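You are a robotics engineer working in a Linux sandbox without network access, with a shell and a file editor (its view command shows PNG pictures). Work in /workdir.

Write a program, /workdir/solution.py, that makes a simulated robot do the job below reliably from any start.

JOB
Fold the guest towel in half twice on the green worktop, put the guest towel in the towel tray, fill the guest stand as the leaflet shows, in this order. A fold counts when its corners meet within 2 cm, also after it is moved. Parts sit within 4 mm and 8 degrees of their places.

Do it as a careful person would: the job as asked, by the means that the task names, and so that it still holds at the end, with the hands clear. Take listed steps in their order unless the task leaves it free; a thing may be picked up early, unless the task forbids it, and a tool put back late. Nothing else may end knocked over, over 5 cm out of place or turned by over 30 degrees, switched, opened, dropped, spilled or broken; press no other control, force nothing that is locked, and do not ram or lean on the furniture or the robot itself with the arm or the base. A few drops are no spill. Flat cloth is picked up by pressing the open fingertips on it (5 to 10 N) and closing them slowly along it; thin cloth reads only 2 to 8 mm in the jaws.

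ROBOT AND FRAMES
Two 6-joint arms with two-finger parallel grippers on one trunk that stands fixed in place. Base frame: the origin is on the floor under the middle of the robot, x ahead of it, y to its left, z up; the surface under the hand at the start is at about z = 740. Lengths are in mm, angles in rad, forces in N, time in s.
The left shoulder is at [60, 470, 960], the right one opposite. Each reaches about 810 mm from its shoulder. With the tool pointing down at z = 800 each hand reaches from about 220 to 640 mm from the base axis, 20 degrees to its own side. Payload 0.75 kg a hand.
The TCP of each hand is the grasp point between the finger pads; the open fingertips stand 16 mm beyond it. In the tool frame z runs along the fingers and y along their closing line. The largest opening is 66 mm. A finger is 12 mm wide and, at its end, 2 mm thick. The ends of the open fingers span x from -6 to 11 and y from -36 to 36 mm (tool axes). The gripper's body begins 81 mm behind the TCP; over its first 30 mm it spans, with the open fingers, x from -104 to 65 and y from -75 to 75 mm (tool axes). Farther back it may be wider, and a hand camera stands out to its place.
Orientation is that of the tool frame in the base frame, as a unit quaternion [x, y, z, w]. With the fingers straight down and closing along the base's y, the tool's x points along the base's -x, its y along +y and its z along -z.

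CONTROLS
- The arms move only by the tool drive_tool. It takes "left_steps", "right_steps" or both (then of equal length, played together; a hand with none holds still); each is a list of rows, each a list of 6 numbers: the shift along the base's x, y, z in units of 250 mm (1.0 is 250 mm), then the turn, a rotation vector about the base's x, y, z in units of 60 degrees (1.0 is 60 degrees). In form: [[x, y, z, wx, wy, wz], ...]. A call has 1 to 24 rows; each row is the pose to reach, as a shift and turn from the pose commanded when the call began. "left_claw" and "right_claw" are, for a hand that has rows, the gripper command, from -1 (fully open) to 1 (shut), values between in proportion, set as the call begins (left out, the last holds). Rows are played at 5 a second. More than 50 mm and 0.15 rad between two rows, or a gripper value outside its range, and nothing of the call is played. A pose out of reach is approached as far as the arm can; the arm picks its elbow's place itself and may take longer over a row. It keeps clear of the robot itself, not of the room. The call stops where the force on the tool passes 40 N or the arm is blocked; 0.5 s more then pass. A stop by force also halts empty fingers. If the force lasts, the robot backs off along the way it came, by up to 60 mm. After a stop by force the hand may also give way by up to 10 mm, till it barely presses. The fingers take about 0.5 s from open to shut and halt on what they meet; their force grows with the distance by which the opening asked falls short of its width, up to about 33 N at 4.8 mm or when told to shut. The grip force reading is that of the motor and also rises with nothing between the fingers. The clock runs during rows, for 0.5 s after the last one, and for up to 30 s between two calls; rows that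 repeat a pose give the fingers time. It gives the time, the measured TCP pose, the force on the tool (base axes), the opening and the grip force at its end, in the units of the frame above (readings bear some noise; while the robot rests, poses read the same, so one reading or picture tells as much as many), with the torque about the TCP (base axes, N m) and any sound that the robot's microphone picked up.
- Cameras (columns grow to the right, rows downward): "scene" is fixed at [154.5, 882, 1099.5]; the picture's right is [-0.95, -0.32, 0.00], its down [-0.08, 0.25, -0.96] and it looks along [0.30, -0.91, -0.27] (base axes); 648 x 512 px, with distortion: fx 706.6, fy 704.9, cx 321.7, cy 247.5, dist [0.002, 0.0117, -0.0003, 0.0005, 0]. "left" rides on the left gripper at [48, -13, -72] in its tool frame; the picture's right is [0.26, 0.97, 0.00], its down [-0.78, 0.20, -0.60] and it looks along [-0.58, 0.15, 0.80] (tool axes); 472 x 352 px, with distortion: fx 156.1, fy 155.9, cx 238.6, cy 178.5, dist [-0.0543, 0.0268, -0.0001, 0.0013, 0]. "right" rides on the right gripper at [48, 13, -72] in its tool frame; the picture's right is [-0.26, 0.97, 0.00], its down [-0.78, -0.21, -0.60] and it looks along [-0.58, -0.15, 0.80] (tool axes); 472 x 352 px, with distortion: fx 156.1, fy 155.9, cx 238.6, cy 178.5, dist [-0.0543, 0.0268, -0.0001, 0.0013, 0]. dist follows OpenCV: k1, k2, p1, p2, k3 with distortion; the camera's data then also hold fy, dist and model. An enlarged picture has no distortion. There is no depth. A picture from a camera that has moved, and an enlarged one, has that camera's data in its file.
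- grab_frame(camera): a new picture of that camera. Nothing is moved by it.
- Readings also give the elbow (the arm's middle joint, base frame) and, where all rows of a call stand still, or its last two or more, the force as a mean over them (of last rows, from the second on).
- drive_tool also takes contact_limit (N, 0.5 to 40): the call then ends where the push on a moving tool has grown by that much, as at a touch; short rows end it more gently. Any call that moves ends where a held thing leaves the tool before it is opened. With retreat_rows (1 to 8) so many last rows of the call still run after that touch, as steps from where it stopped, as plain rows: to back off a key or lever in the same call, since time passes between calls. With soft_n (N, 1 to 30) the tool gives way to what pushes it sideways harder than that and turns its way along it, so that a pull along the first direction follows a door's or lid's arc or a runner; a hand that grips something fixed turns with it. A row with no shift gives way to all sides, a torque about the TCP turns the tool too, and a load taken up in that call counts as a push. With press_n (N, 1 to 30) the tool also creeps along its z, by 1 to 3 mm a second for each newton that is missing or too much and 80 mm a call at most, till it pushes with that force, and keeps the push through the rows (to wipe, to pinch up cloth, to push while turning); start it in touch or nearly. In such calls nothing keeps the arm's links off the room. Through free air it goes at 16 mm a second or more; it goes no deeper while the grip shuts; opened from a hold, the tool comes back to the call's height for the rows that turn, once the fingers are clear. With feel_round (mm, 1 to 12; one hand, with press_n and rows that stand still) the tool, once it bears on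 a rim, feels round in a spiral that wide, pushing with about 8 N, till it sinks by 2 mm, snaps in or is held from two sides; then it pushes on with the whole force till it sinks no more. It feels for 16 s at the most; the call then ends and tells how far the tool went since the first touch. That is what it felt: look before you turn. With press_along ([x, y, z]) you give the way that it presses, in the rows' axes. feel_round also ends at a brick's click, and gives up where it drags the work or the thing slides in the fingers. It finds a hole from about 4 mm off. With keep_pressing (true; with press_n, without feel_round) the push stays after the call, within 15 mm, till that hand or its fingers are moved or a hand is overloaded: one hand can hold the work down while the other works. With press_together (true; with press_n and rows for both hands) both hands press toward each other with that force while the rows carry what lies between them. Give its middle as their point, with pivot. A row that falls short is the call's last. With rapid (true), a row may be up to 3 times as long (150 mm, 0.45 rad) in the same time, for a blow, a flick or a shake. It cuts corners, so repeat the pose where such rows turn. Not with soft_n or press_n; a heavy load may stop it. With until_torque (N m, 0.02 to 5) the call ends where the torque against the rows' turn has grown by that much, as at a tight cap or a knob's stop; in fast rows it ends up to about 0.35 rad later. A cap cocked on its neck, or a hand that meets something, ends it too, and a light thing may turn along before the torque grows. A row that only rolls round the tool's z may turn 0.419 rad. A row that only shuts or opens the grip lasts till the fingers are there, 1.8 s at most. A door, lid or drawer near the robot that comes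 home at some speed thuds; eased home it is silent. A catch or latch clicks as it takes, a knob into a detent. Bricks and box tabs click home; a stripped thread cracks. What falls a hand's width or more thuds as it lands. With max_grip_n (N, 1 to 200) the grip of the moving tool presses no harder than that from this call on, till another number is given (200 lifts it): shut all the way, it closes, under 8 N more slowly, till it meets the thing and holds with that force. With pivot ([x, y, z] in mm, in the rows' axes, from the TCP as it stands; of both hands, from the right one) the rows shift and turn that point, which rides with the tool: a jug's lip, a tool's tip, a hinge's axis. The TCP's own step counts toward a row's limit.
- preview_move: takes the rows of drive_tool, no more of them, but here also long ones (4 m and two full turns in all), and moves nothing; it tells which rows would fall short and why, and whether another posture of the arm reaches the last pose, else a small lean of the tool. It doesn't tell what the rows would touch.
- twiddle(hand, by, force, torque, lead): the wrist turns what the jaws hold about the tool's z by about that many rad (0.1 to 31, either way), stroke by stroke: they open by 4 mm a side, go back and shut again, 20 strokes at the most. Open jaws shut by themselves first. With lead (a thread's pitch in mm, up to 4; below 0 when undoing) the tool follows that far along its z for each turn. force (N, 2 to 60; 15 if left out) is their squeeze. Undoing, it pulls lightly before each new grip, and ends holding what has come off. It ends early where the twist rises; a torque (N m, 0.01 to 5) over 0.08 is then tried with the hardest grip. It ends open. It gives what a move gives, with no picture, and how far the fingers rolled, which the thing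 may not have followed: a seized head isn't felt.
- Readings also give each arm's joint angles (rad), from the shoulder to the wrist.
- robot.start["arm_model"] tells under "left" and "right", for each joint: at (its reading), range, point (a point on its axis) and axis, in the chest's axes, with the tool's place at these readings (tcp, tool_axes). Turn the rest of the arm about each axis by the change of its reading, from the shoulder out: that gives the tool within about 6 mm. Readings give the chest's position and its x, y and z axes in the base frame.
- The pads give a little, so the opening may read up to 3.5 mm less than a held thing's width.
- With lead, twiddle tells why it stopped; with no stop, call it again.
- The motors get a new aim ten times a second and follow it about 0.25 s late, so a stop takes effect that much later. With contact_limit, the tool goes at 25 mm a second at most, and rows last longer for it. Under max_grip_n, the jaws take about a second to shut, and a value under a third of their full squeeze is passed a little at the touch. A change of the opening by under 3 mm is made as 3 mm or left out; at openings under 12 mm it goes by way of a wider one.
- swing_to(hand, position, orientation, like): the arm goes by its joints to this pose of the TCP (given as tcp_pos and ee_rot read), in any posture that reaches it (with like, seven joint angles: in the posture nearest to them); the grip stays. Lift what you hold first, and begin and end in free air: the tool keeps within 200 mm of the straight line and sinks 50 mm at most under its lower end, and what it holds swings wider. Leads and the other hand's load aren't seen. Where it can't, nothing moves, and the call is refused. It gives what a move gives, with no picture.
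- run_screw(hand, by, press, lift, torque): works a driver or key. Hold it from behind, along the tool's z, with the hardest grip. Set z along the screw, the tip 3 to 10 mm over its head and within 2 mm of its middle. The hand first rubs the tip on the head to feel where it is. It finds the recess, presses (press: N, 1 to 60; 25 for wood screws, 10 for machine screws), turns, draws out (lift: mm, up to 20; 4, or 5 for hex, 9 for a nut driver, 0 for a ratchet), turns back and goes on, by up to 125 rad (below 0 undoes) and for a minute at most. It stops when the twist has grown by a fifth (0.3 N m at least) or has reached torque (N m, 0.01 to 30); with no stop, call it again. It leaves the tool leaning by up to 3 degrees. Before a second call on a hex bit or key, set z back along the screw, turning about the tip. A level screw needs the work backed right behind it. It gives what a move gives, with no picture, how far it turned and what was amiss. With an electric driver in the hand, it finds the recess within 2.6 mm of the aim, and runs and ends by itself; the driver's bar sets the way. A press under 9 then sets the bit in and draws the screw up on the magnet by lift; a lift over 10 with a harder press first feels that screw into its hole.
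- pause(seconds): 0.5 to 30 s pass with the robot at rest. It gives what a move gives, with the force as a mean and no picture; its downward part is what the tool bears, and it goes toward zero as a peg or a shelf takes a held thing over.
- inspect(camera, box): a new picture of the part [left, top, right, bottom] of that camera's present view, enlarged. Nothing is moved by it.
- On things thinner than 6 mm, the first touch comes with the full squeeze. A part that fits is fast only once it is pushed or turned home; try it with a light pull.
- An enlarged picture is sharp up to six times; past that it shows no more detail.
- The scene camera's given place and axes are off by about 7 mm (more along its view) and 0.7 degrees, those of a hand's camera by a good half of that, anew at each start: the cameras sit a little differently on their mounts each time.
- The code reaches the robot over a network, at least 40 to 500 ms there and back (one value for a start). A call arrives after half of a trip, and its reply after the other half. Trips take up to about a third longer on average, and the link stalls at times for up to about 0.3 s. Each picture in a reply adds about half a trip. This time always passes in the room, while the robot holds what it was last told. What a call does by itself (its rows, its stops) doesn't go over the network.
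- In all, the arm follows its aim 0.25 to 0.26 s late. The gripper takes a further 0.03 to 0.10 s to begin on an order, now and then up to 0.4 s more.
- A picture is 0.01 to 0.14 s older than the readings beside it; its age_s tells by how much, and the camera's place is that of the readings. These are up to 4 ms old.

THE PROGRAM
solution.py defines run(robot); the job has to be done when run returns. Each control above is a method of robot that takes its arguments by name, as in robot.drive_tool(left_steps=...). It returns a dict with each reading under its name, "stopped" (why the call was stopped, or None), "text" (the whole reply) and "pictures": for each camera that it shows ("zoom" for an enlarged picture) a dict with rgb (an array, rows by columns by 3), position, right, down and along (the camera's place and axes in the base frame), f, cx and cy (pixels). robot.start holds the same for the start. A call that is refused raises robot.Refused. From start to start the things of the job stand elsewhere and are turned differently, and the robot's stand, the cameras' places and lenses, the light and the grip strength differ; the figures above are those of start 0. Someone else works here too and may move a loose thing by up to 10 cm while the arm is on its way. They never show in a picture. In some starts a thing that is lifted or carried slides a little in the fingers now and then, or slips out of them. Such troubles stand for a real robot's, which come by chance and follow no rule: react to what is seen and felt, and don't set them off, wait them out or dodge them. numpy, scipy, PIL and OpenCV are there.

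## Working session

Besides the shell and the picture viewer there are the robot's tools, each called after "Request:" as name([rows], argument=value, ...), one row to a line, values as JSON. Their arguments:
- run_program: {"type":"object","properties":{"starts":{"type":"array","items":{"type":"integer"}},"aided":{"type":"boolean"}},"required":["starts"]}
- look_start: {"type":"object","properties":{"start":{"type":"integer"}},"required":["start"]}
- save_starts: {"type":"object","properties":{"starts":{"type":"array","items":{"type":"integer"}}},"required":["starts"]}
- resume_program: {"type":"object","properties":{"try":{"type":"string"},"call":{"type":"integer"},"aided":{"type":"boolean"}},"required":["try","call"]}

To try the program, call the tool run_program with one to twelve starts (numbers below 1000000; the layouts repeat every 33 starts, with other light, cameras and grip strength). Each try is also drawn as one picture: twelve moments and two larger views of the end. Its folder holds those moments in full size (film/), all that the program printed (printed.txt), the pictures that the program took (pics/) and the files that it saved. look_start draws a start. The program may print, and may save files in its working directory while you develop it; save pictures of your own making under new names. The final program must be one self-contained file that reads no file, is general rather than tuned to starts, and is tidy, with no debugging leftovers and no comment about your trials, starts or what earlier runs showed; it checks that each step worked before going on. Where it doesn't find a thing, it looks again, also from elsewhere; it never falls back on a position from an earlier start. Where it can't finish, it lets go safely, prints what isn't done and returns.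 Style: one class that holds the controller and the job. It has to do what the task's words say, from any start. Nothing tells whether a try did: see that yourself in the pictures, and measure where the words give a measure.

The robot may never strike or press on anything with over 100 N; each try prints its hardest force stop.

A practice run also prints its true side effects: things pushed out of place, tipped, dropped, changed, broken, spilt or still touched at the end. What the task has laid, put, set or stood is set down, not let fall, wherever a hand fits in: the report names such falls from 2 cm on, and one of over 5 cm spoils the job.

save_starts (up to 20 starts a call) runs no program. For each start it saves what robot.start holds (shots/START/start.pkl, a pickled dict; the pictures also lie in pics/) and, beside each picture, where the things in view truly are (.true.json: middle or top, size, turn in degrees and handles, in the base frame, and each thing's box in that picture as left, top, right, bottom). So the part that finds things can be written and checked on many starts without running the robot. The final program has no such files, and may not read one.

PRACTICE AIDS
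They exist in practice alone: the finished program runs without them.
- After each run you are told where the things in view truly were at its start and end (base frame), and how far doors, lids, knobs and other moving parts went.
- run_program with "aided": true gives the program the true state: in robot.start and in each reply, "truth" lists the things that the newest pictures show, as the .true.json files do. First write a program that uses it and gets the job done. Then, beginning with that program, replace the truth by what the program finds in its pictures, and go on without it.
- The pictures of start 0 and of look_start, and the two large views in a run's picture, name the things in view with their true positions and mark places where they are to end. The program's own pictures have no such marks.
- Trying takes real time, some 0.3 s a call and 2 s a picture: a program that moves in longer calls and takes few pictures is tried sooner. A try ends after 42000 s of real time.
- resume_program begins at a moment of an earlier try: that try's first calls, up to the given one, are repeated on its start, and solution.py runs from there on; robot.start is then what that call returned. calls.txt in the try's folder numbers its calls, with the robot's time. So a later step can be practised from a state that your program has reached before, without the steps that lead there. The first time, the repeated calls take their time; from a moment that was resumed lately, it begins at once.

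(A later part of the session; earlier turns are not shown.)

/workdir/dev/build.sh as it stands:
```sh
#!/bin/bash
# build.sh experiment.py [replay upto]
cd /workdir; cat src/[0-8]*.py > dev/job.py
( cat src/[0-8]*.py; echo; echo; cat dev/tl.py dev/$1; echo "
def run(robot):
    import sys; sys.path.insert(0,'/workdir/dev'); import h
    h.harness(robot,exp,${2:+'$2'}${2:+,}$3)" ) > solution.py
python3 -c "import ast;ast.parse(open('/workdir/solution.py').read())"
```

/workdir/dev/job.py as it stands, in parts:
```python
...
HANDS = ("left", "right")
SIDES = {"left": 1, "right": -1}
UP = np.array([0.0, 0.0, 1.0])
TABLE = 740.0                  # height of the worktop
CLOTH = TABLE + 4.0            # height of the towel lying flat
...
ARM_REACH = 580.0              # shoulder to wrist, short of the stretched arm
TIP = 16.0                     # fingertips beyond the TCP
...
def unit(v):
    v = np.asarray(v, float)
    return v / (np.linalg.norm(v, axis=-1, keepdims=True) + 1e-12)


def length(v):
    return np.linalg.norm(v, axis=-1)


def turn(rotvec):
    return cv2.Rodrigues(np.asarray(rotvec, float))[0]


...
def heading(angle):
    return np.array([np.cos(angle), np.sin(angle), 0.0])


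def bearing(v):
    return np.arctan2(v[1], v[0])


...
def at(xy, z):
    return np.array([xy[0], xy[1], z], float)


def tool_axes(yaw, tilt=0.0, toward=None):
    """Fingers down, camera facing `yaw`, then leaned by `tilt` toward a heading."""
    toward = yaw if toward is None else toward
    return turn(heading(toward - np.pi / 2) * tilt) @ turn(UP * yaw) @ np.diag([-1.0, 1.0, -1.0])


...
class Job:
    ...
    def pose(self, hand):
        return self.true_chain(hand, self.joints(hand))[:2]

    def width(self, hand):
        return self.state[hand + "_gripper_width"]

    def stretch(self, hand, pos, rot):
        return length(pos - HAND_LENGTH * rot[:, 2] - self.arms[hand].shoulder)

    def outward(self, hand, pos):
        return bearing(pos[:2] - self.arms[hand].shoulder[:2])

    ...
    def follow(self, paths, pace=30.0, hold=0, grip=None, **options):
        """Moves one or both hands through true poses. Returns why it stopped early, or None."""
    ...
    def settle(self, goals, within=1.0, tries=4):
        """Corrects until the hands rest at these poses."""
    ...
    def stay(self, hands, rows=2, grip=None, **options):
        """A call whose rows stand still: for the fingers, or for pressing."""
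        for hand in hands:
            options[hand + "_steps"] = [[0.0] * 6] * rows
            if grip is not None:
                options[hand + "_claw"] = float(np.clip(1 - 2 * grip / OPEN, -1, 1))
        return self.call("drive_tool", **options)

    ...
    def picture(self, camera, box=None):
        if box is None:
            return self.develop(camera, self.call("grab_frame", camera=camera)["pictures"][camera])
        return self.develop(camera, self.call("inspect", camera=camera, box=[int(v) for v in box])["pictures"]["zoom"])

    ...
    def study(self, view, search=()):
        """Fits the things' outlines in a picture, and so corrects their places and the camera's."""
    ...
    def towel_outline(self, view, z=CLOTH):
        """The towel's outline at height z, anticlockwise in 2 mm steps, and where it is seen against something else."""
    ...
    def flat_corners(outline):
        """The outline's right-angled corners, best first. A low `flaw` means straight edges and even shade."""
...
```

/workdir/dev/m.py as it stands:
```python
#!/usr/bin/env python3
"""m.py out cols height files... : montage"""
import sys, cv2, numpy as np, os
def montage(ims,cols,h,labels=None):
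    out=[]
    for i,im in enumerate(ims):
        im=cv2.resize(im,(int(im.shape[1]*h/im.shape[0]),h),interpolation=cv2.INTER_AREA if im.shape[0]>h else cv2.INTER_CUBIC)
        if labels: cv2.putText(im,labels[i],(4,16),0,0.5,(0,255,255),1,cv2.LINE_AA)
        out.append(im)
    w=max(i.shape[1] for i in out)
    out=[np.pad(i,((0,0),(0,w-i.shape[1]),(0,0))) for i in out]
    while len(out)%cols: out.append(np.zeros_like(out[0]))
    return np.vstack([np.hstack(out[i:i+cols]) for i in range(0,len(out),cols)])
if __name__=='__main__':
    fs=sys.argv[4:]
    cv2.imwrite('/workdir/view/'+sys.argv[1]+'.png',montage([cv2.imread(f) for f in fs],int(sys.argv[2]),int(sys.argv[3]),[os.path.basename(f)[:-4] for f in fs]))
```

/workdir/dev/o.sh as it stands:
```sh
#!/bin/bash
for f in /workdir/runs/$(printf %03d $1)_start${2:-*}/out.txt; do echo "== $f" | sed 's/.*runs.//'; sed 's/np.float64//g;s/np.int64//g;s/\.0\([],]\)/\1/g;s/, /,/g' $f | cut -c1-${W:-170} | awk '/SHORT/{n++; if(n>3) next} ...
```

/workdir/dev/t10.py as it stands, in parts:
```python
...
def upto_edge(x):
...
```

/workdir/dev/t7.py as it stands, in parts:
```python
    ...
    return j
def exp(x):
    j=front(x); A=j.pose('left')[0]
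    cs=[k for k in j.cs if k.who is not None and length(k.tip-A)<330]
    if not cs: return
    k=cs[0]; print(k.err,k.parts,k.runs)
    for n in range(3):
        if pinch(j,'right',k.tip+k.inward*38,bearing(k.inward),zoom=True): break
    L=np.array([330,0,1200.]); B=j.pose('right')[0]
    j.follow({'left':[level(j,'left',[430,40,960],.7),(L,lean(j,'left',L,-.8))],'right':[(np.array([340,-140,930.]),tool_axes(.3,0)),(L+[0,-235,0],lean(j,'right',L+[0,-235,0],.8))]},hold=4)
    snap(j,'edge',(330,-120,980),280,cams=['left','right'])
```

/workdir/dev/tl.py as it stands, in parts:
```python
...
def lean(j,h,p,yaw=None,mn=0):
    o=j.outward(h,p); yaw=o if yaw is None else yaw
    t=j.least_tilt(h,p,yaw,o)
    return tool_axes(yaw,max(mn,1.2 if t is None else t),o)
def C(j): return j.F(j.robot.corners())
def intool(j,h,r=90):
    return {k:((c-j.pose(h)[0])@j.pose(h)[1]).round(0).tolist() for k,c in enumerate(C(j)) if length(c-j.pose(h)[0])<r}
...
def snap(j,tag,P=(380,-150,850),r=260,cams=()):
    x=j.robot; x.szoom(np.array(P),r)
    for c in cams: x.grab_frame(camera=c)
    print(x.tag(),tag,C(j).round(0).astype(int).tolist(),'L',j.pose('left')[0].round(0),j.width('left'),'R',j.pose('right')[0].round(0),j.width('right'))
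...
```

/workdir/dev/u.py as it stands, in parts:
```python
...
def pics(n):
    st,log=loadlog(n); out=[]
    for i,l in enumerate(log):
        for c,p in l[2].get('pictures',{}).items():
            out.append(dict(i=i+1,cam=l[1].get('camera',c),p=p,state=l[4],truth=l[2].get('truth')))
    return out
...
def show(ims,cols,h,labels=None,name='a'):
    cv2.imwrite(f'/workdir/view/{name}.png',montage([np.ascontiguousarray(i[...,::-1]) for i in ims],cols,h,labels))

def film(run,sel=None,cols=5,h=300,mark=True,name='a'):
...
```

View /workdir/view/a.png

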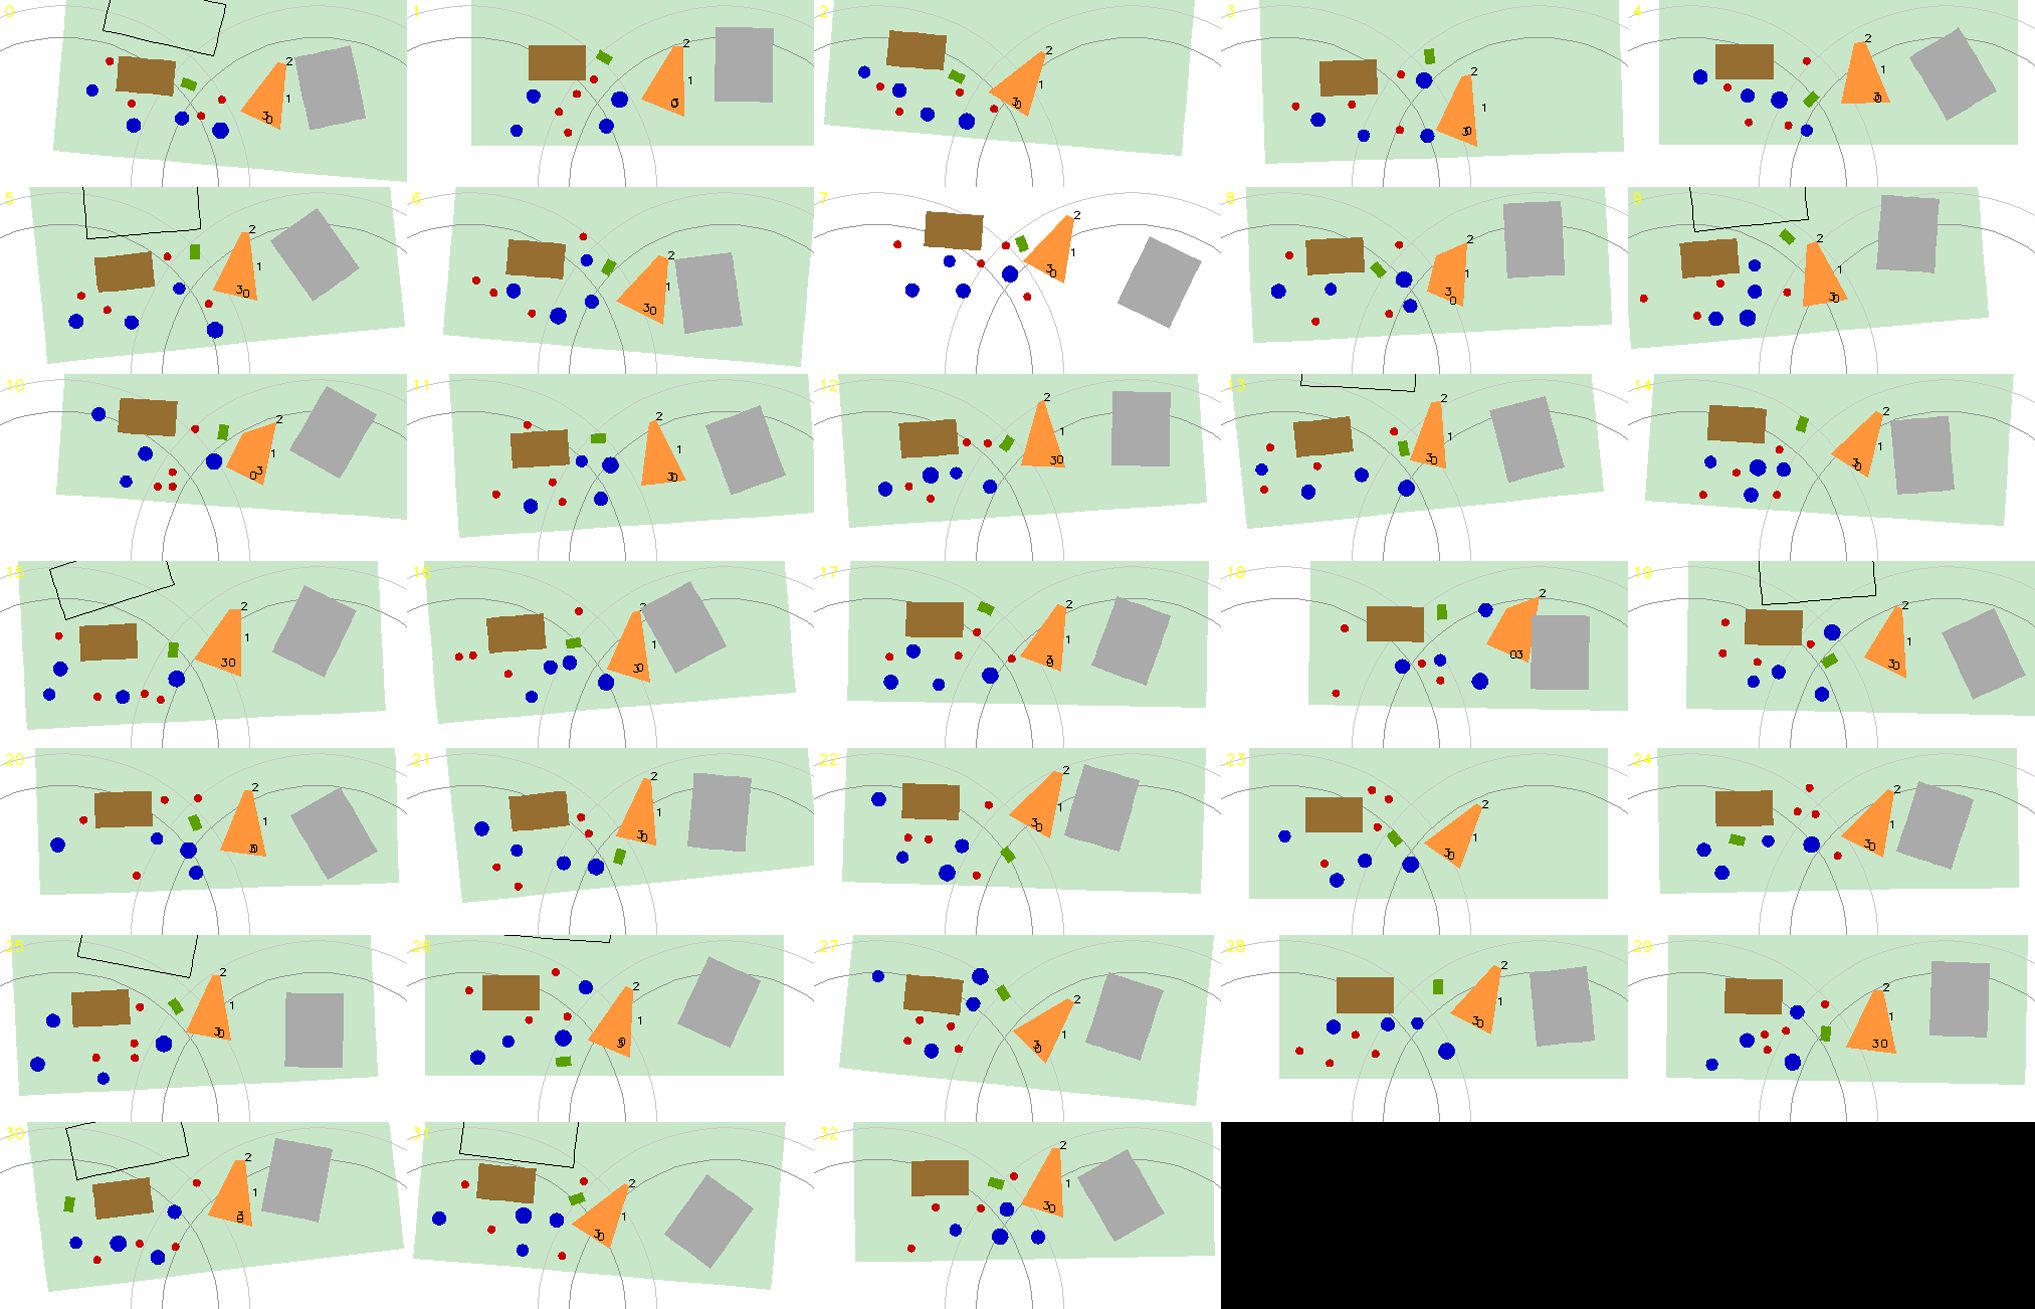

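```bash
cd /workdir/dev; sed 's/^def exp(x):/def upto_edge(x):/' t7.py > t11.py; cat >> t11.py <<'E'
    return j
def variant():
    import os
    f='/workdir/dev/var.txt'; v=open(f).read().split()
    if os.getcwd().startswith('/workdir/runs'): open(f,'w').write(' '.join(v[1:]+v[:1]))
    print('variant',v[0]); return eval('dict(%s)'%v[0])
def hem_pose(j,h,tip,th,roll=0.,tilt=.3,free=True):
    """fingers closing along heading th, fingertips' middle at tip"""
    n=heading(th); o=heading(j.outward(h,tip))
    for k in np.arange(0,1.2,.03):
        R=turn(np.cross(n,UP)*roll)@tool_axes(th-SIDES[h]*np.pi/2,tilt+(0 if free else min(k,.7-tilt)))
        if free: R=turn(np.cross(o,UP)*k)@R
        p=tip-TIP*R[:,2]
        if j.stretch(h,p+UP*(0 if free else 30),R)<ARM_REACH: break
    else: print('unreachable',h,tip)
    return p,R
def grip_hem(j,pts,th,opening=36,gap=5,roll=.1,force=7,tilt=.35):
    x=j.robot; n=heading(th); G={}
    for h,E in pts.items():
        p,R=hem_pose(j,h,at(E,TABLE)+n*(opening/2*np.cos(roll)-gap)+UP*opening/2*np.sin(roll),th,roll,tilt,False); G[h]=(p+UP*6*abs(R[2,0]),R)
    up=lambda d:{h:(p+UP*d,R) for h,(p,R) in G.items()}
    j.follow({h:[hem_pose(j,h,p+UP*100,th),(p+UP*35,R),(p+UP*18,R)] for h,(p,R) in G.items()},grip=dict.fromkeys(G,opening),hold=1); j.settle(up(18),1.5)
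    rel=lambda:[((j.pose(h)[0]-G[h][0])@turn(UP*th)).round(1).tolist() for h in G]
    j.follow({h:[g] for h,g in up(6).items()},hold=1,pace=5)
    opt=dict(press_n=force,press_along=[0,0,-1]); j.stay(list(G),7,**opt); a=rel()
    for h in G: x.inspect(camera=h,box=[120,60,356,236])
    j.stay(list(G),2,grip=0,**opt); b=rel()
    j.follow({h:[(p+UP*40+n*8,R)] for h,(p,R) in G.items()},hold=1,pace=15)
    for h in G: x.inspect(camera=h,box=[120,60,356,236])
    print(x.tag(),'grip',a,b,[j.width(h) for h in G],[intool(j,h) for h in G])
def carry(j,stages,span,**k):
    """stages: (middle of the fingertips, heading, roll)"""
    return j.follow({h:[hem_pose(j,h,m+heading(th+np.pi/2)*s*span/2,th,roll) for m,th,roll in stages] for h,s in SIDES.items()},**k)
def zlay(j,B,th,Lf,W,inset,depth,tag,short=0):
    x=j.robot; n=heading(th); u=np.cross(UP,n); Lh=Lf-depth; half=Lf/2; span=W-2*inset; B=at(B,TABLE); P=lambda s,z,r=0:(B+n*s+UP*z,th,r)
    a,b=[j.pose(h)[0] for h in HANDS]; m=(a+b)/2; th0=bearing(a-b)-np.pi/2
    if m[2]<900: carry(j,[(at(m+heading(th0)*half*.5,TABLE+Lh*.55),th0,0),(at(m+heading(th0)*half*.5,TABLE+Lh-10),th0,0)],span,pace=30)
    carry(j,[P(-15,Lh+25)],span,hold=5,pace=25); snap(j,tag+'hang',B+UP*150,250,cams=['right'])
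    carry(j,[P(8,Lh-15),P(half+30,Lh-half-10)],span,hold=1,pace=20)
    if short: return
    carry(j,[P(half*.8,half*.6,.1),P(depth+65,65,.3)],span,hold=1,pace=20); snap(j,tag+'back',B+n*80,200,cams=HANDS)
    c=C(j); low=c[np.argsort(c[:,2])[:len(c) if Lf<0 else 2]]
    if Lf<300: 
        k=int(np.argmin(c[:,2])); cc=c[[k,3-k]].mean(0); e=unit(at(c[k]-c[3-k],0)); return cc
    low=low[np.argsort(-low@u)]; B=at(low.mean(0),TABLE); th=bearing(low[0]-low[1])-np.pi/2; n=heading(th)
    finish(j,B,th,span,depth,tag)
def finish(j,B,th,span,depth,tag,z=14,roll=.5):
    n=heading(th); P=lambda s,z,r=0:(B+n*s+UP*z,th,r)
    carry(j,[P(depth+25,z+20,roll),P(depth,z,roll)],span,hold=1,pace=12); snap(j,tag+'end',B+n*80,200,cams=HANDS)
    j.stay(HANDS,2,grip=24)
    carry(j,[P(depth-25,z+12,roll),P(depth-45,z+50,roll),P(40,200,0)],span+10,hold=1,pace=20); snap(j,tag+'done',B+n*80,200,cams=HANDS)
def exp(x):
    j=upto_edge(x); Cc=np.array([425,-80,TABLE])
    B=np.array([300,-110,TABLE]); n=heading(0)
    both=lambda pts,**k: j.follow({h:[(p,lean(j,h,p,-.8*s)) for p in [B+[a,s*115,z+TIP] for a,z in pts]] for h,s in SIDES.items()},**k)
    both([(-15,395)],hold=4); both([(8,355),(200,170),(215,90),(200,35)],hold=1,pace=20); j.stay(HANDS,2,grip=44); both([(190,90),(40,210)],hold=1); snap(j,'dump',(400,-110,780),200,cams=HANDS)
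    c=C(j); th=bearing(c[3]-c[2])-np.pi/2; u=heading(th+np.pi/2)
    grip_hem(j,{'left':c[3]-u*22,'right':c[2]+u*22},th)
    th=.6; zlay(j,Cc-heading(th)*100,th,400,280,22,24,'1')
    return j
E
./build.sh t11.py 15_14 63; python3 rp.py 15_14 | tail -1
```

```text
[63 t99 r7] edge [[327, -3, 1177], [306, -250, 1186], [349, -251, 833], [344, 22, 867]] L [ 337.   -7. 1203.] 2.3 R [ 336. -228. 1209.] 3.0
```

Request:
resume_program(try="015_start14", call=63, aided=true)

```text
start 14: the program ran to its end; ended at 157 s after 38 calls; force stops 0; side effects: guest towel is still touched; picture: runs/019_start14/film.png
truly, at the start (base frame, mm): guest towel middle [505.0, -153.0, 764.0], its own corners [[419.0, -134.0, 743.0], [492.0, -215.0, 743.0], [624.0, -237.0, 743.0], [432.0, -121.0, 789.0]], 23% lying open; green worktop top [624.0, -47.0, 740.0], turned -94.0 degrees; towel tray top [473.0, -384.0, 744.0], turned -85.0 degrees; cotton pot middle [448.0, 397.0, 761.0], turned 57.0 degrees; guest tumbler middle [327.0, 248.0, 776.0], turned 176.0 degrees; wrapped guest soap middle [587.0, 59.0, 754.0], turned -108.0 degrees; blue miniature middle [494.0, 144.0, 777.0], turned -106.0 degrees; yellow miniature middle [327.0, 153.0, 777.0], turned -177.0 degrees; red miniature middle [327.0, 425.0, 777.0], turned 93.0 degrees; purple miniature middle [408.0, 302.0, 777.0], turned 169.0 degrees; pot lid middle [420.0, 128.0, 747.0], turned -172.0 degrees; tumbler cover middle [427.0, 223.0, 747.0], turned -85.0 degrees; guest stand middle [587.0, 301.0, 751.0], turned -94.0 degrees; towel tray middle [473.0, -384.0, 752.0], turned -85.0 degrees
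truly, at the end (base frame, mm): guest towel middle [405.0, -80.0, 747.0], its own corners [[264.0, -19.0, 743.0], [437.0, -233.0, 743.0], [449.0, -220.0, 754.0], [286.0, -3.0, 766.0]], 52% lying open; green worktop top [624.0, -47.0, 740.0], turned -94.0 degrees; towel tray top [473.0, -384.0, 744.0], turned -85.0 degrees; cotton pot middle [448.0, 397.0, 761.0], turned 57.0 degrees; guest tumbler middle [327.0, 248.0, 776.0], turned 176.0 degrees; wrapped guest soap middle [587.0, 59.0, 754.0], turned -108.0 degrees; blue miniature middle [494.0, 144.0, 777.0], turned -106.0 degrees; yellow miniature middle [327.0, 153.0, 777.0], turned -177.0 degrees; red miniature middle [327.0, 425.0, 777.0], turned 93.0 degrees; purple miniature middle [408.0, 302.0, 777.0], turned 169.0 degrees; pot lid middle [420.0, 128.0, 747.0], turned -172.0 degrees; tumbler cover middle [427.0, 223.0, 747.0], turned -85.0 degrees; towel tray middle [473.0, -384.0, 752.0], turned -85.0 degrees; guest stand middle [587.0, 301.0, 751.0], turned -94.0 degrees
```

```bash
cd /workdir/dev; W=250 N=9 ./o.sh 19; python3 -c "
from u import *
film(['19_14'],sel=lambda q:q['i']>63,cols=6,h=260)"
```

```text
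019_start14/out.txt
[71 t120 r70] dump [[471,18,749],[469,-247,749],[304,-245,743],[345,30,745]] L [345.   3. 963.] 44.2 R [ 347. -222.  972.] 44.4
[83 t135 r106] grip [[1.3,-0.4,-1],[-0.1,0.2,1.4]] [[4.2,-2.3,-1.3],[0.8,1.8,1.8]] [3.9,3.2] [{3: [18,-5,6]},{2: [17,2,5]}]
[87 t142 r139] 1hang [[249,-7,777],[404,-237,769],[410,-260,1148],[245,-32,1148]] L [ 259.  -40. 1163.] 3.9 R [ 399. -242. 1160.] 3.0
[92 t150 r174] 1back [[260,-17,743],[433,-233,743],[489,-205,811],[335,27,807]] L [345.  17. 821.] 3.7 R [ 480. -192.  824.] 2.5
  SHORT 93 [-0.688,0.984] [1.094,0.436] ["left hand out of reach,approached as far as the arm can: row 7 (row 7: the arm would meet the robot's body; short by 4.0 mm and 0.0 rad)"]
[96 t153 r187] 1end [[260,-18,743],[433,-233,743],[455,-217,763],[283,2,761]] L [292. -10. 776.] 3.7 R [ 443. -208.  776.] 2.5
  SHORT 98 [-0.682,1] [1.126,0.428] ["left hand out of reach,approached as far as the arm can: row 1 (row 1: the arm would meet the robot's body; short by 18.0 mm and 0.0 rad)"]
[101 t156 r199] 1done [[260,-18,743],[433,-233,743],[445,-220,754],[282,-2,766]] L [290. -11. 778.] 23.7 R [ 434. -218.  779.] 23.7
[101 t156 r199] end
```

View /workdir/view/a.png

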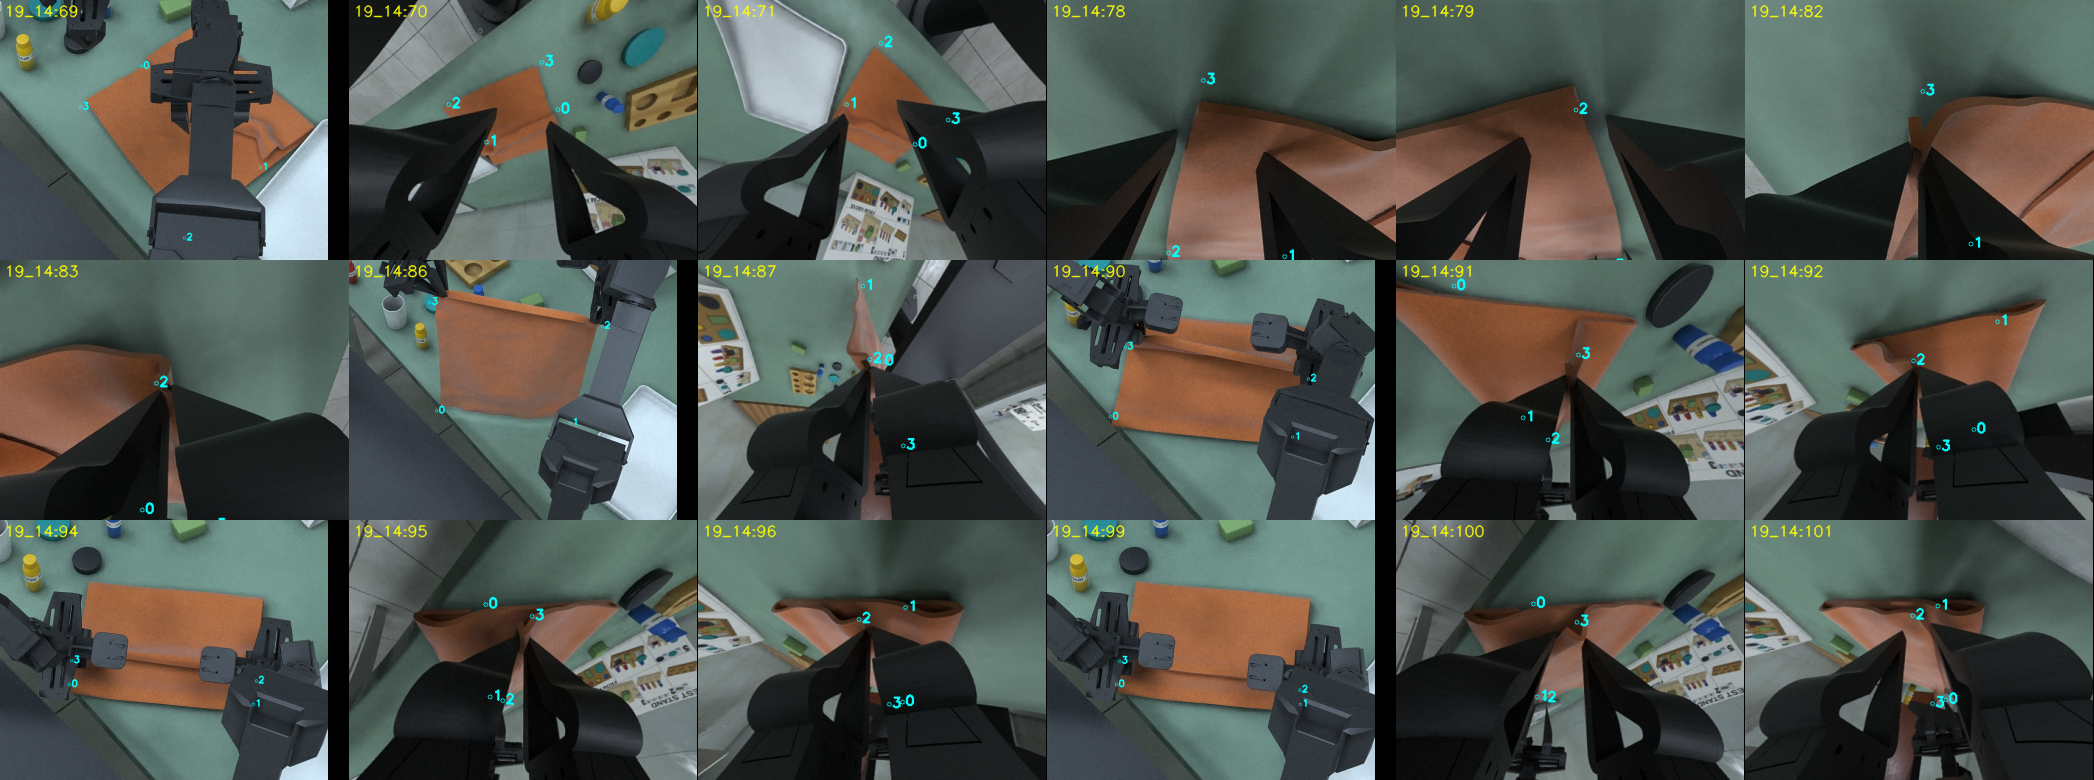

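```bash
cd /workdir/dev; python3 -c "
from u import *
P={q['i']:q['p']['rgb'] for q in pics('19_14')}
g=lambda a:(255*(a/255.)**.7).astype(np.uint8)
show([P[86],P[90],P[99],g(P[95][70:200,60:400]),g(P[96][70:200,60:400]),g(P[92][20:160,120:440])],3,400)"
```

```text
(no output)
```

View /workdir/view/a.png

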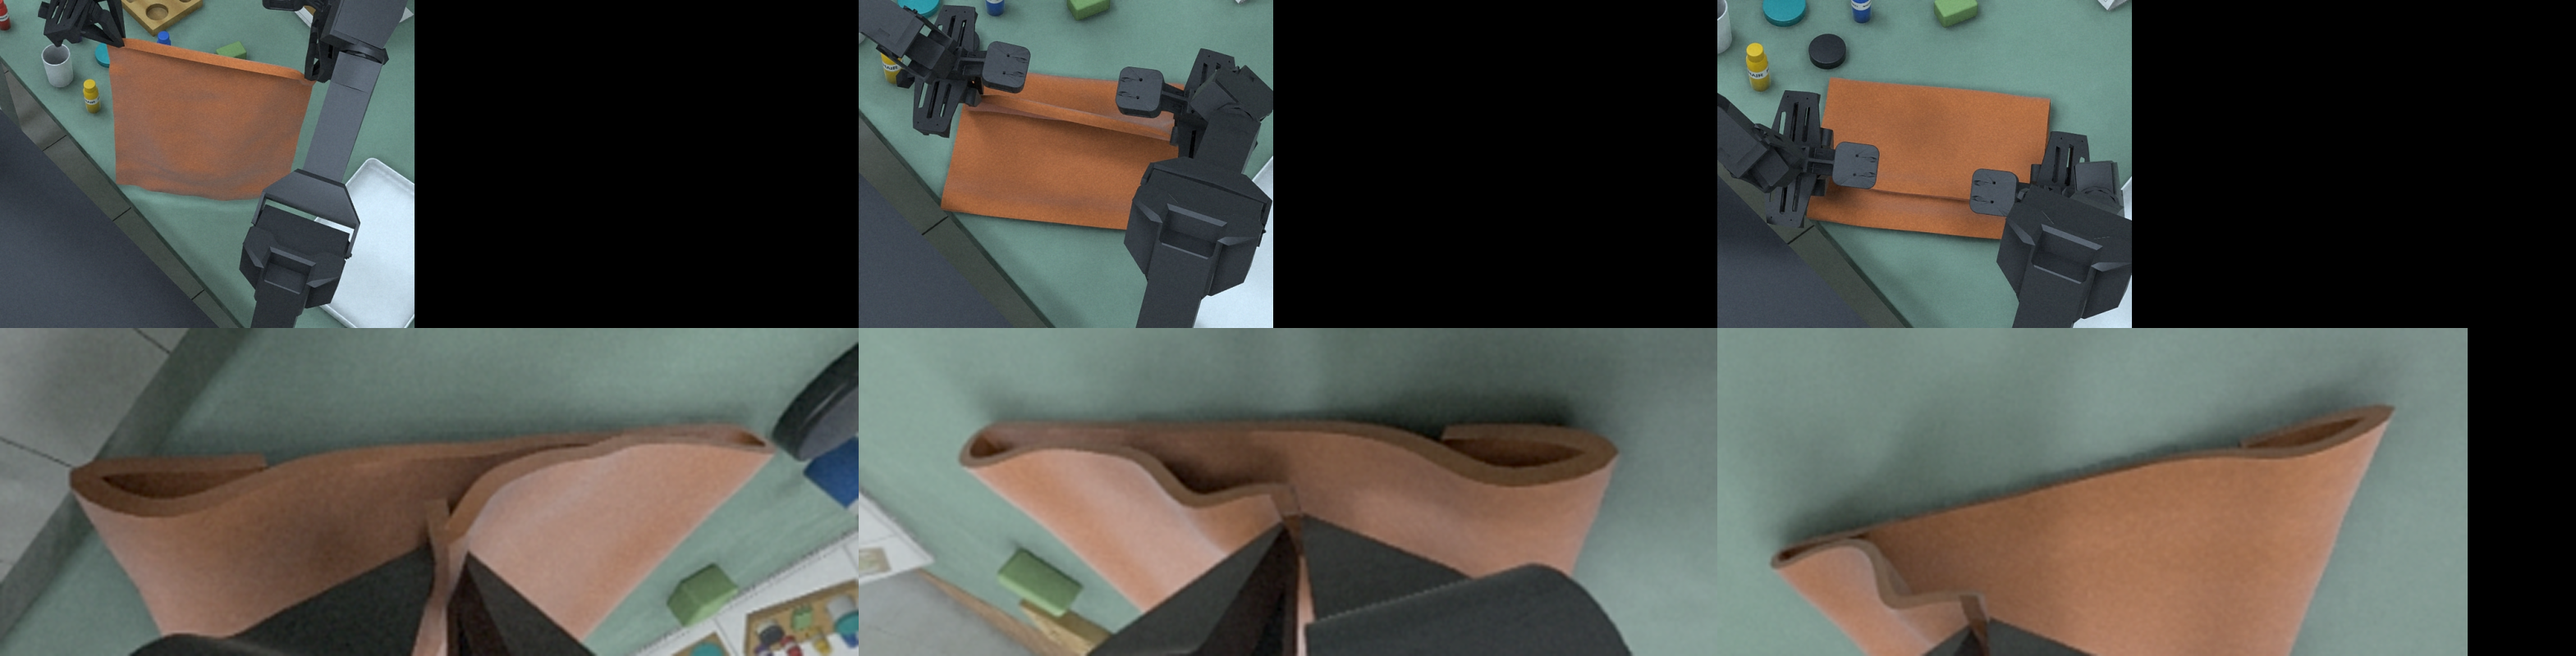

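```bash
cd /workdir/dev; python3 - <<'E'
s=open('t11.py').read()
s=s[:s.index('def hem_pose')]
s+='''
def hem_pose(j,h,tip,th,roll=0.,tilt=.3,free=True):
    """fingers closing along heading th, fingertips' middle at tip"""
    n=heading(th); o=heading(j.outward(h,tip))
    for roll in np.arange(roll,-.4,-.05):
        for k in np.arange(0,1.2,.03):
            R=turn(np.cross(n,UP)*roll)@tool_axes(th-SIDES[h]*np.pi/2,tilt+(0 if free else min(k,.7-tilt)))
            if free: R=turn(np.cross(o,UP)*k)@R
            p=tip-TIP*R[:,2]
            if j.stretch(h,p+UP*(0 if free else 30),R)<ARM_REACH: break
        else: print('unreachable',h,tip)
        if length((p-200*R[:,2])[:2])>205: break
    return p,R
'''+open('t11.py').read().split('    return p,R\n')[1].split('def zlay')[0]+'''
def corner(j,h,guess,z=CLOTH,within=60):
    v=j.study(j.picture(h)); o=j.towel_outline(v,z); cs=[k for k in j.flat_corners(o) if length((k.tip-guess)[:2])<within] if o else []
    c=C(j)
    print('   ',h,[(k.tip[:2].round(0).tolist(),round(k.flaw,1),[int(r) for r in k.runs],(c[length(c-k.tip).argmin()]-k.tip).round(0).tolist()) for k in cs])
    return cs[0].tip if cs else guess
def zlay(j,B,th,Lf,W,inset,depth,tag,past=0):
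    x=j.robot; n=heading(th); u=np.cross(UP,n); Lh=Lf-depth; half=Lf/2; span=W-2*inset; B=at(B,TABLE); P=lambda s,z,r=0:(B+n*s+UP*z,th,r)
    a,b=[j.pose(h)[0] for h in HANDS]; m=(a+b)/2; th0=bearing(a-b)-np.pi/2
    if m[2]<900: carry(j,[(at(m+heading(th0)*half*.5,TABLE+Lh*.55),th0,0),(at(m+heading(th0)*half*.5,TABLE+Lh+10),th0,0)],span,pace=30)
    carry(j,[P(-40,Lh+20)],span,hold=5,pace=25); snap(j,tag+'hang',B+UP*150,250,cams=['right'])
    carry(j,[P(45,Lh-18),P(half+45,Lh-half-12)],span,hold=1,pace=20)
    carry(j,[P(half*.8,half*.6,.1),P(depth+55,65,.3)],span,hold=2,pace=20); snap(j,tag+'back',B+n*80,200)
    low=np.array([corner(j,h,B+u*s*W/2) for h,s in SIDES.items()])
    B=at(low.mean(0),TABLE); th=bearing(low[0]-low[1])-np.pi/2
    finish(j,B,th,span,depth-past,tag)
    return B,th
def finish(j,B,th,span,depth,tag,z=18,roll=.5):
    n=heading(th); P=lambda s,z,r=0:(B+n*s+UP*z,th,r)
    carry(j,[P(depth+25,z+20,roll),P(depth,z,roll)],span,hold=1,pace=12); snap(j,tag+'end',B+n*80,200,cams=HANDS)
    j.stay(HANDS,2,grip=44); snap(j,tag+'open',B+n*80,200,cams=HANDS)
    carry(j,[P(depth-15,z+12,roll),P(depth-25,z+50,roll),P(80,160,0)],span+10,hold=2,pace=20); snap(j,tag+'done',B+n*80,200)
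def exp(x):
    j=upto_edge(x); Cc=np.array([425,-80,TABLE])
    B=np.array([300,-110,TABLE]); n=heading(0)
    both=lambda pts,**k: j.follow({h:[(p,lean(j,h,p,-.8*s)) for p in [B+[a,s*115,z+TIP] for a,z in pts]] for h,s in SIDES.items()},**k)
    both([(-15,395)],hold=4); both([(8,355),(200,170),(215,90),(200,35)],hold=1,pace=20); j.stay(HANDS,2,grip=44); both([(190,90),(40,210)],hold=1); snap(j,'dump',(400,-110,780),200,cams=HANDS)
    c=C(j); th=bearing(c[3]-c[2])-np.pi/2; u=heading(th+np.pi/2)
    grip_hem(j,{'left':c[3]-u*22,'right':c[2]+u*22},th)
    th=.6; B,th=zlay(j,Cc-heading(th)*100,th,400,280,22,22,'1')
    n=heading(th); u=np.cross(UP,n)
    near=corner(j,'left',B+u*140,CLOTH+3); far=corner(j,'left',B+u*140+n*200,CLOTH+3); corner(j,'right',B-u*140,CLOTH+3)
    e=unit(far-near); th=bearing(e)-np.pi/2; print('length',length(far-near))
    carry(j,[(at((near+far)/2,860),th,0)],190,pace=30)
    grip_hem(j,{'left':far-e*22,'right':near+e*22},th,opening=40,roll=.15,tilt=.4)
    zlay(j,Cc-heading(0)*90,0,280,200,22,24,'2')
    for h in HANDS: x.inspect(camera=h,box=[60,0,412,262])
    return j
'''
open('t11.py','w').write(s)
E
./build.sh t11.py 19_14 83; python3 rp.py 19_14 83 | tail -1
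```

```text
[83 t135 r7] grip [[1.3, -0.4, -1.0], [-0.1, 0.2, 1.4]] [[4.2, -2.3, -1.3], [0.8, 1.8, 1.8]] [3.9, 3.2] [{3: [18.0, -5.0, 6.0]}, {2: [17.0, 2.0, 5.0]}]
```

Request:
resume_program(try="019_start14", call=83, aided=true)

```text
start 14: the program ran to its end; ended at 212 s after 57 calls; force stops 0; side effects: none; picture: runs/020_start14/film.png
truly, at the start (base frame, mm): guest towel middle [505.0, -153.0, 764.0], its own corners [[419.0, -134.0, 743.0], [492.0, -215.0, 743.0], [624.0, -237.0, 743.0], [432.0, -121.0, 789.0]], 23% lying open; green worktop top [624.0, -47.0, 740.0], turned -94.0 degrees; towel tray top [473.0, -384.0, 744.0], turned -85.0 degrees; cotton pot middle [448.0, 397.0, 761.0], turned 57.0 degrees; guest tumbler middle [327.0, 248.0, 776.0], turned 176.0 degrees; wrapped guest soap middle [587.0, 59.0, 754.0], turned -108.0 degrees; blue miniature middle [494.0, 144.0, 777.0], turned -106.0 degrees; yellow miniature middle [327.0, 153.0, 777.0], turned -177.0 degrees; red miniature middle [327.0, 425.0, 777.0], turned 93.0 degrees; purple miniature middle [408.0, 302.0, 777.0], turned 169.0 degrees; pot lid middle [420.0, 128.0, 747.0], turned -172.0 degrees; tumbler cover middle [427.0, 223.0, 747.0], turned -85.0 degrees; guest stand middle [587.0, 301.0, 751.0], turned -94.0 degrees; towel tray middle [473.0, -384.0, 752.0], turned -85.0 degrees
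truly, at the end (base frame, mm): guest towel middle [373.0, -143.0, 758.0], its own corners [[361.0, -182.0, 770.0], [297.0, -241.0, 743.0], [329.0, -250.0, 743.0], [357.0, -189.0, 777.0]], 23% lying open; green worktop top [624.0, -47.0, 740.0], turned -94.0 degrees; towel tray top [473.0, -384.0, 744.0], turned -85.0 degrees; cotton pot middle [448.0, 397.0, 761.0], turned 57.0 degrees; guest tumbler middle [327.0, 248.0, 776.0], turned 176.0 degrees; wrapped guest soap middle [587.0, 59.0, 754.0], turned -108.0 degrees; blue miniature middle [494.0, 144.0, 777.0], turned -106.0 degrees; yellow miniature middle [327.0, 153.0, 777.0], turned -177.0 degrees; red miniature middle [327.0, 425.0, 777.0], turned 93.0 degrees; purple miniature middle [408.0, 302.0, 777.0], turned 169.0 degrees; pot lid middle [419.0, 129.0, 747.0], turned -172.0 degrees; tumbler cover middle [427.0, 223.0, 747.0], turned -85.0 degrees; towel tray middle [473.0, -384.0, 752.0], turned -85.0 degrees; guest stand middle [587.0, 301.0, 751.0], turned -94.0 degrees
```

```bash
cd /workdir/dev; W=250 N=26 ./o.sh 20; python3 -c "
from u import *
film(['20_14'],sel=lambda q:q['i']>83,cols=7,h=220,mark=False)"
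```

```text
020_start14/out.txt
[51 t79 r7] crown z [802 747 747 750] [(1,(2.6))]
[ 0.8  0.4 -7. ] ((0.08866688073818961),(0.2752165362956121),np.float32(0.022073573),(2.5226197661192904)) [(120),(120)]
[59 t94 r7] right pinch tilt 0.00 [1.2 3.  3.2] [2.1 5.  3.3] w 3.0 {1: [40,2,20]}
[63 t99 r7] edge [[327,-3,1177],[306,-250,1186],[349,-251,833],[344,22,867]] L [ 337.   -7. 1203.] 2.3 R [ 336. -228. 1209.] 3.0
[71 t120 r7] dump [[471,18,749],[469,-247,749],[304,-245,743],[345,30,745]] L [345.   3. 963.] 44.2 R [ 347. -222.  972.] 44.4
[83 t135 r8] grip [[1.3,-0.4,-1],[-0.1,0.2,1.4]] [[4.2,-2.3,-1.3],[0.8,1.8,1.8]] [3.9,3.2] [{3: [18,-5,6]},{2: [17,2,5]}]
[87 t150 r58] 1hang [[240,-13,775],[390,-247,765],[390,-273,1145],[225,-47,1145]] L [ 240.  -54. 1160.] 3.7 R [ 378. -255. 1156.] 3.0
[90 t158 r89] 1back [[264,0,743],[423,-229,744],[479,-213,812],[326,20,807]] L [335.  10. 822.] 3.7 R [ 470. -200.  825.] 2.5
    left [([266,-1],(2.4),[120,120],[-1,1,3])]
    right []
[96 t162 r107] 1end [[264,0,743],[422,-230,744],[433,-236,763],[281,-1,756]] L [292. -13. 773.] 3.7 R [ 419. -225.  774.] 2.5
[100 t165 r118] 1open [[264,0,743],[422,-230,743],[427,-236,753],[273,-10,755]] L [293. -13. 774.] 43.7 R [ 422. -229.  773.] 44.2
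[102 t168 r123] 1done [[264,0,743],[422,-230,743],[427,-236,753],[267,-15,748]] L [343.  22. 910.] 43.7 R [ 484. -191.  915.] 44.2
    left [([265,1],(7.3),[6,120],[-1,-1,3])]
    left []
    right []
length 199.44648214709775
[119 t187 r164] grip [[2.6,-1,7.1],[-1,2,-2.2]] [[2.4,-0.7,7],[-2.1,3.5,-0]] [0,3.7] [{},{0: [18,5,13],3: [17,4,-7]}]
[123 t194 r185] 2hang [[291,-179,1019],[270,-213,756],[279,-218,763],[294,-183,1037]] L [ 296.    3. 1037.] 0.0 R [ 294. -162. 1038.] 3.9
[126 t201 r206] 2back [[412,-177,801],[323,-237,743],[354,-245,743],[411,-182,817]] L [410.   4. 820.] 0.0 R [ 411. -164.  822.] 3.7
    left []
    right []
[132 t205 r225] 2end [[361,-174,760],[310,-235,743],[342,-244,743],[355,-179,776]] L [352.   3. 778.] 0.0 R [ 355. -163.  780.] 3.9
[136 t208 r240] 2open [[372,-176,768],[308,-236,743],[340,-244,743],[366,-182,774]] L [353.   3. 779.] 43.7 R [ 353. -163.  778.] 43.7
[138 t212 r247] 2done [[357,-182,770],[293,-241,743],[325,-250,743],[353,-189,777]] L [415.   5. 912.] 43.7 R [ 414. -166.  911.] 43.7
[140 t212 r248] end
```

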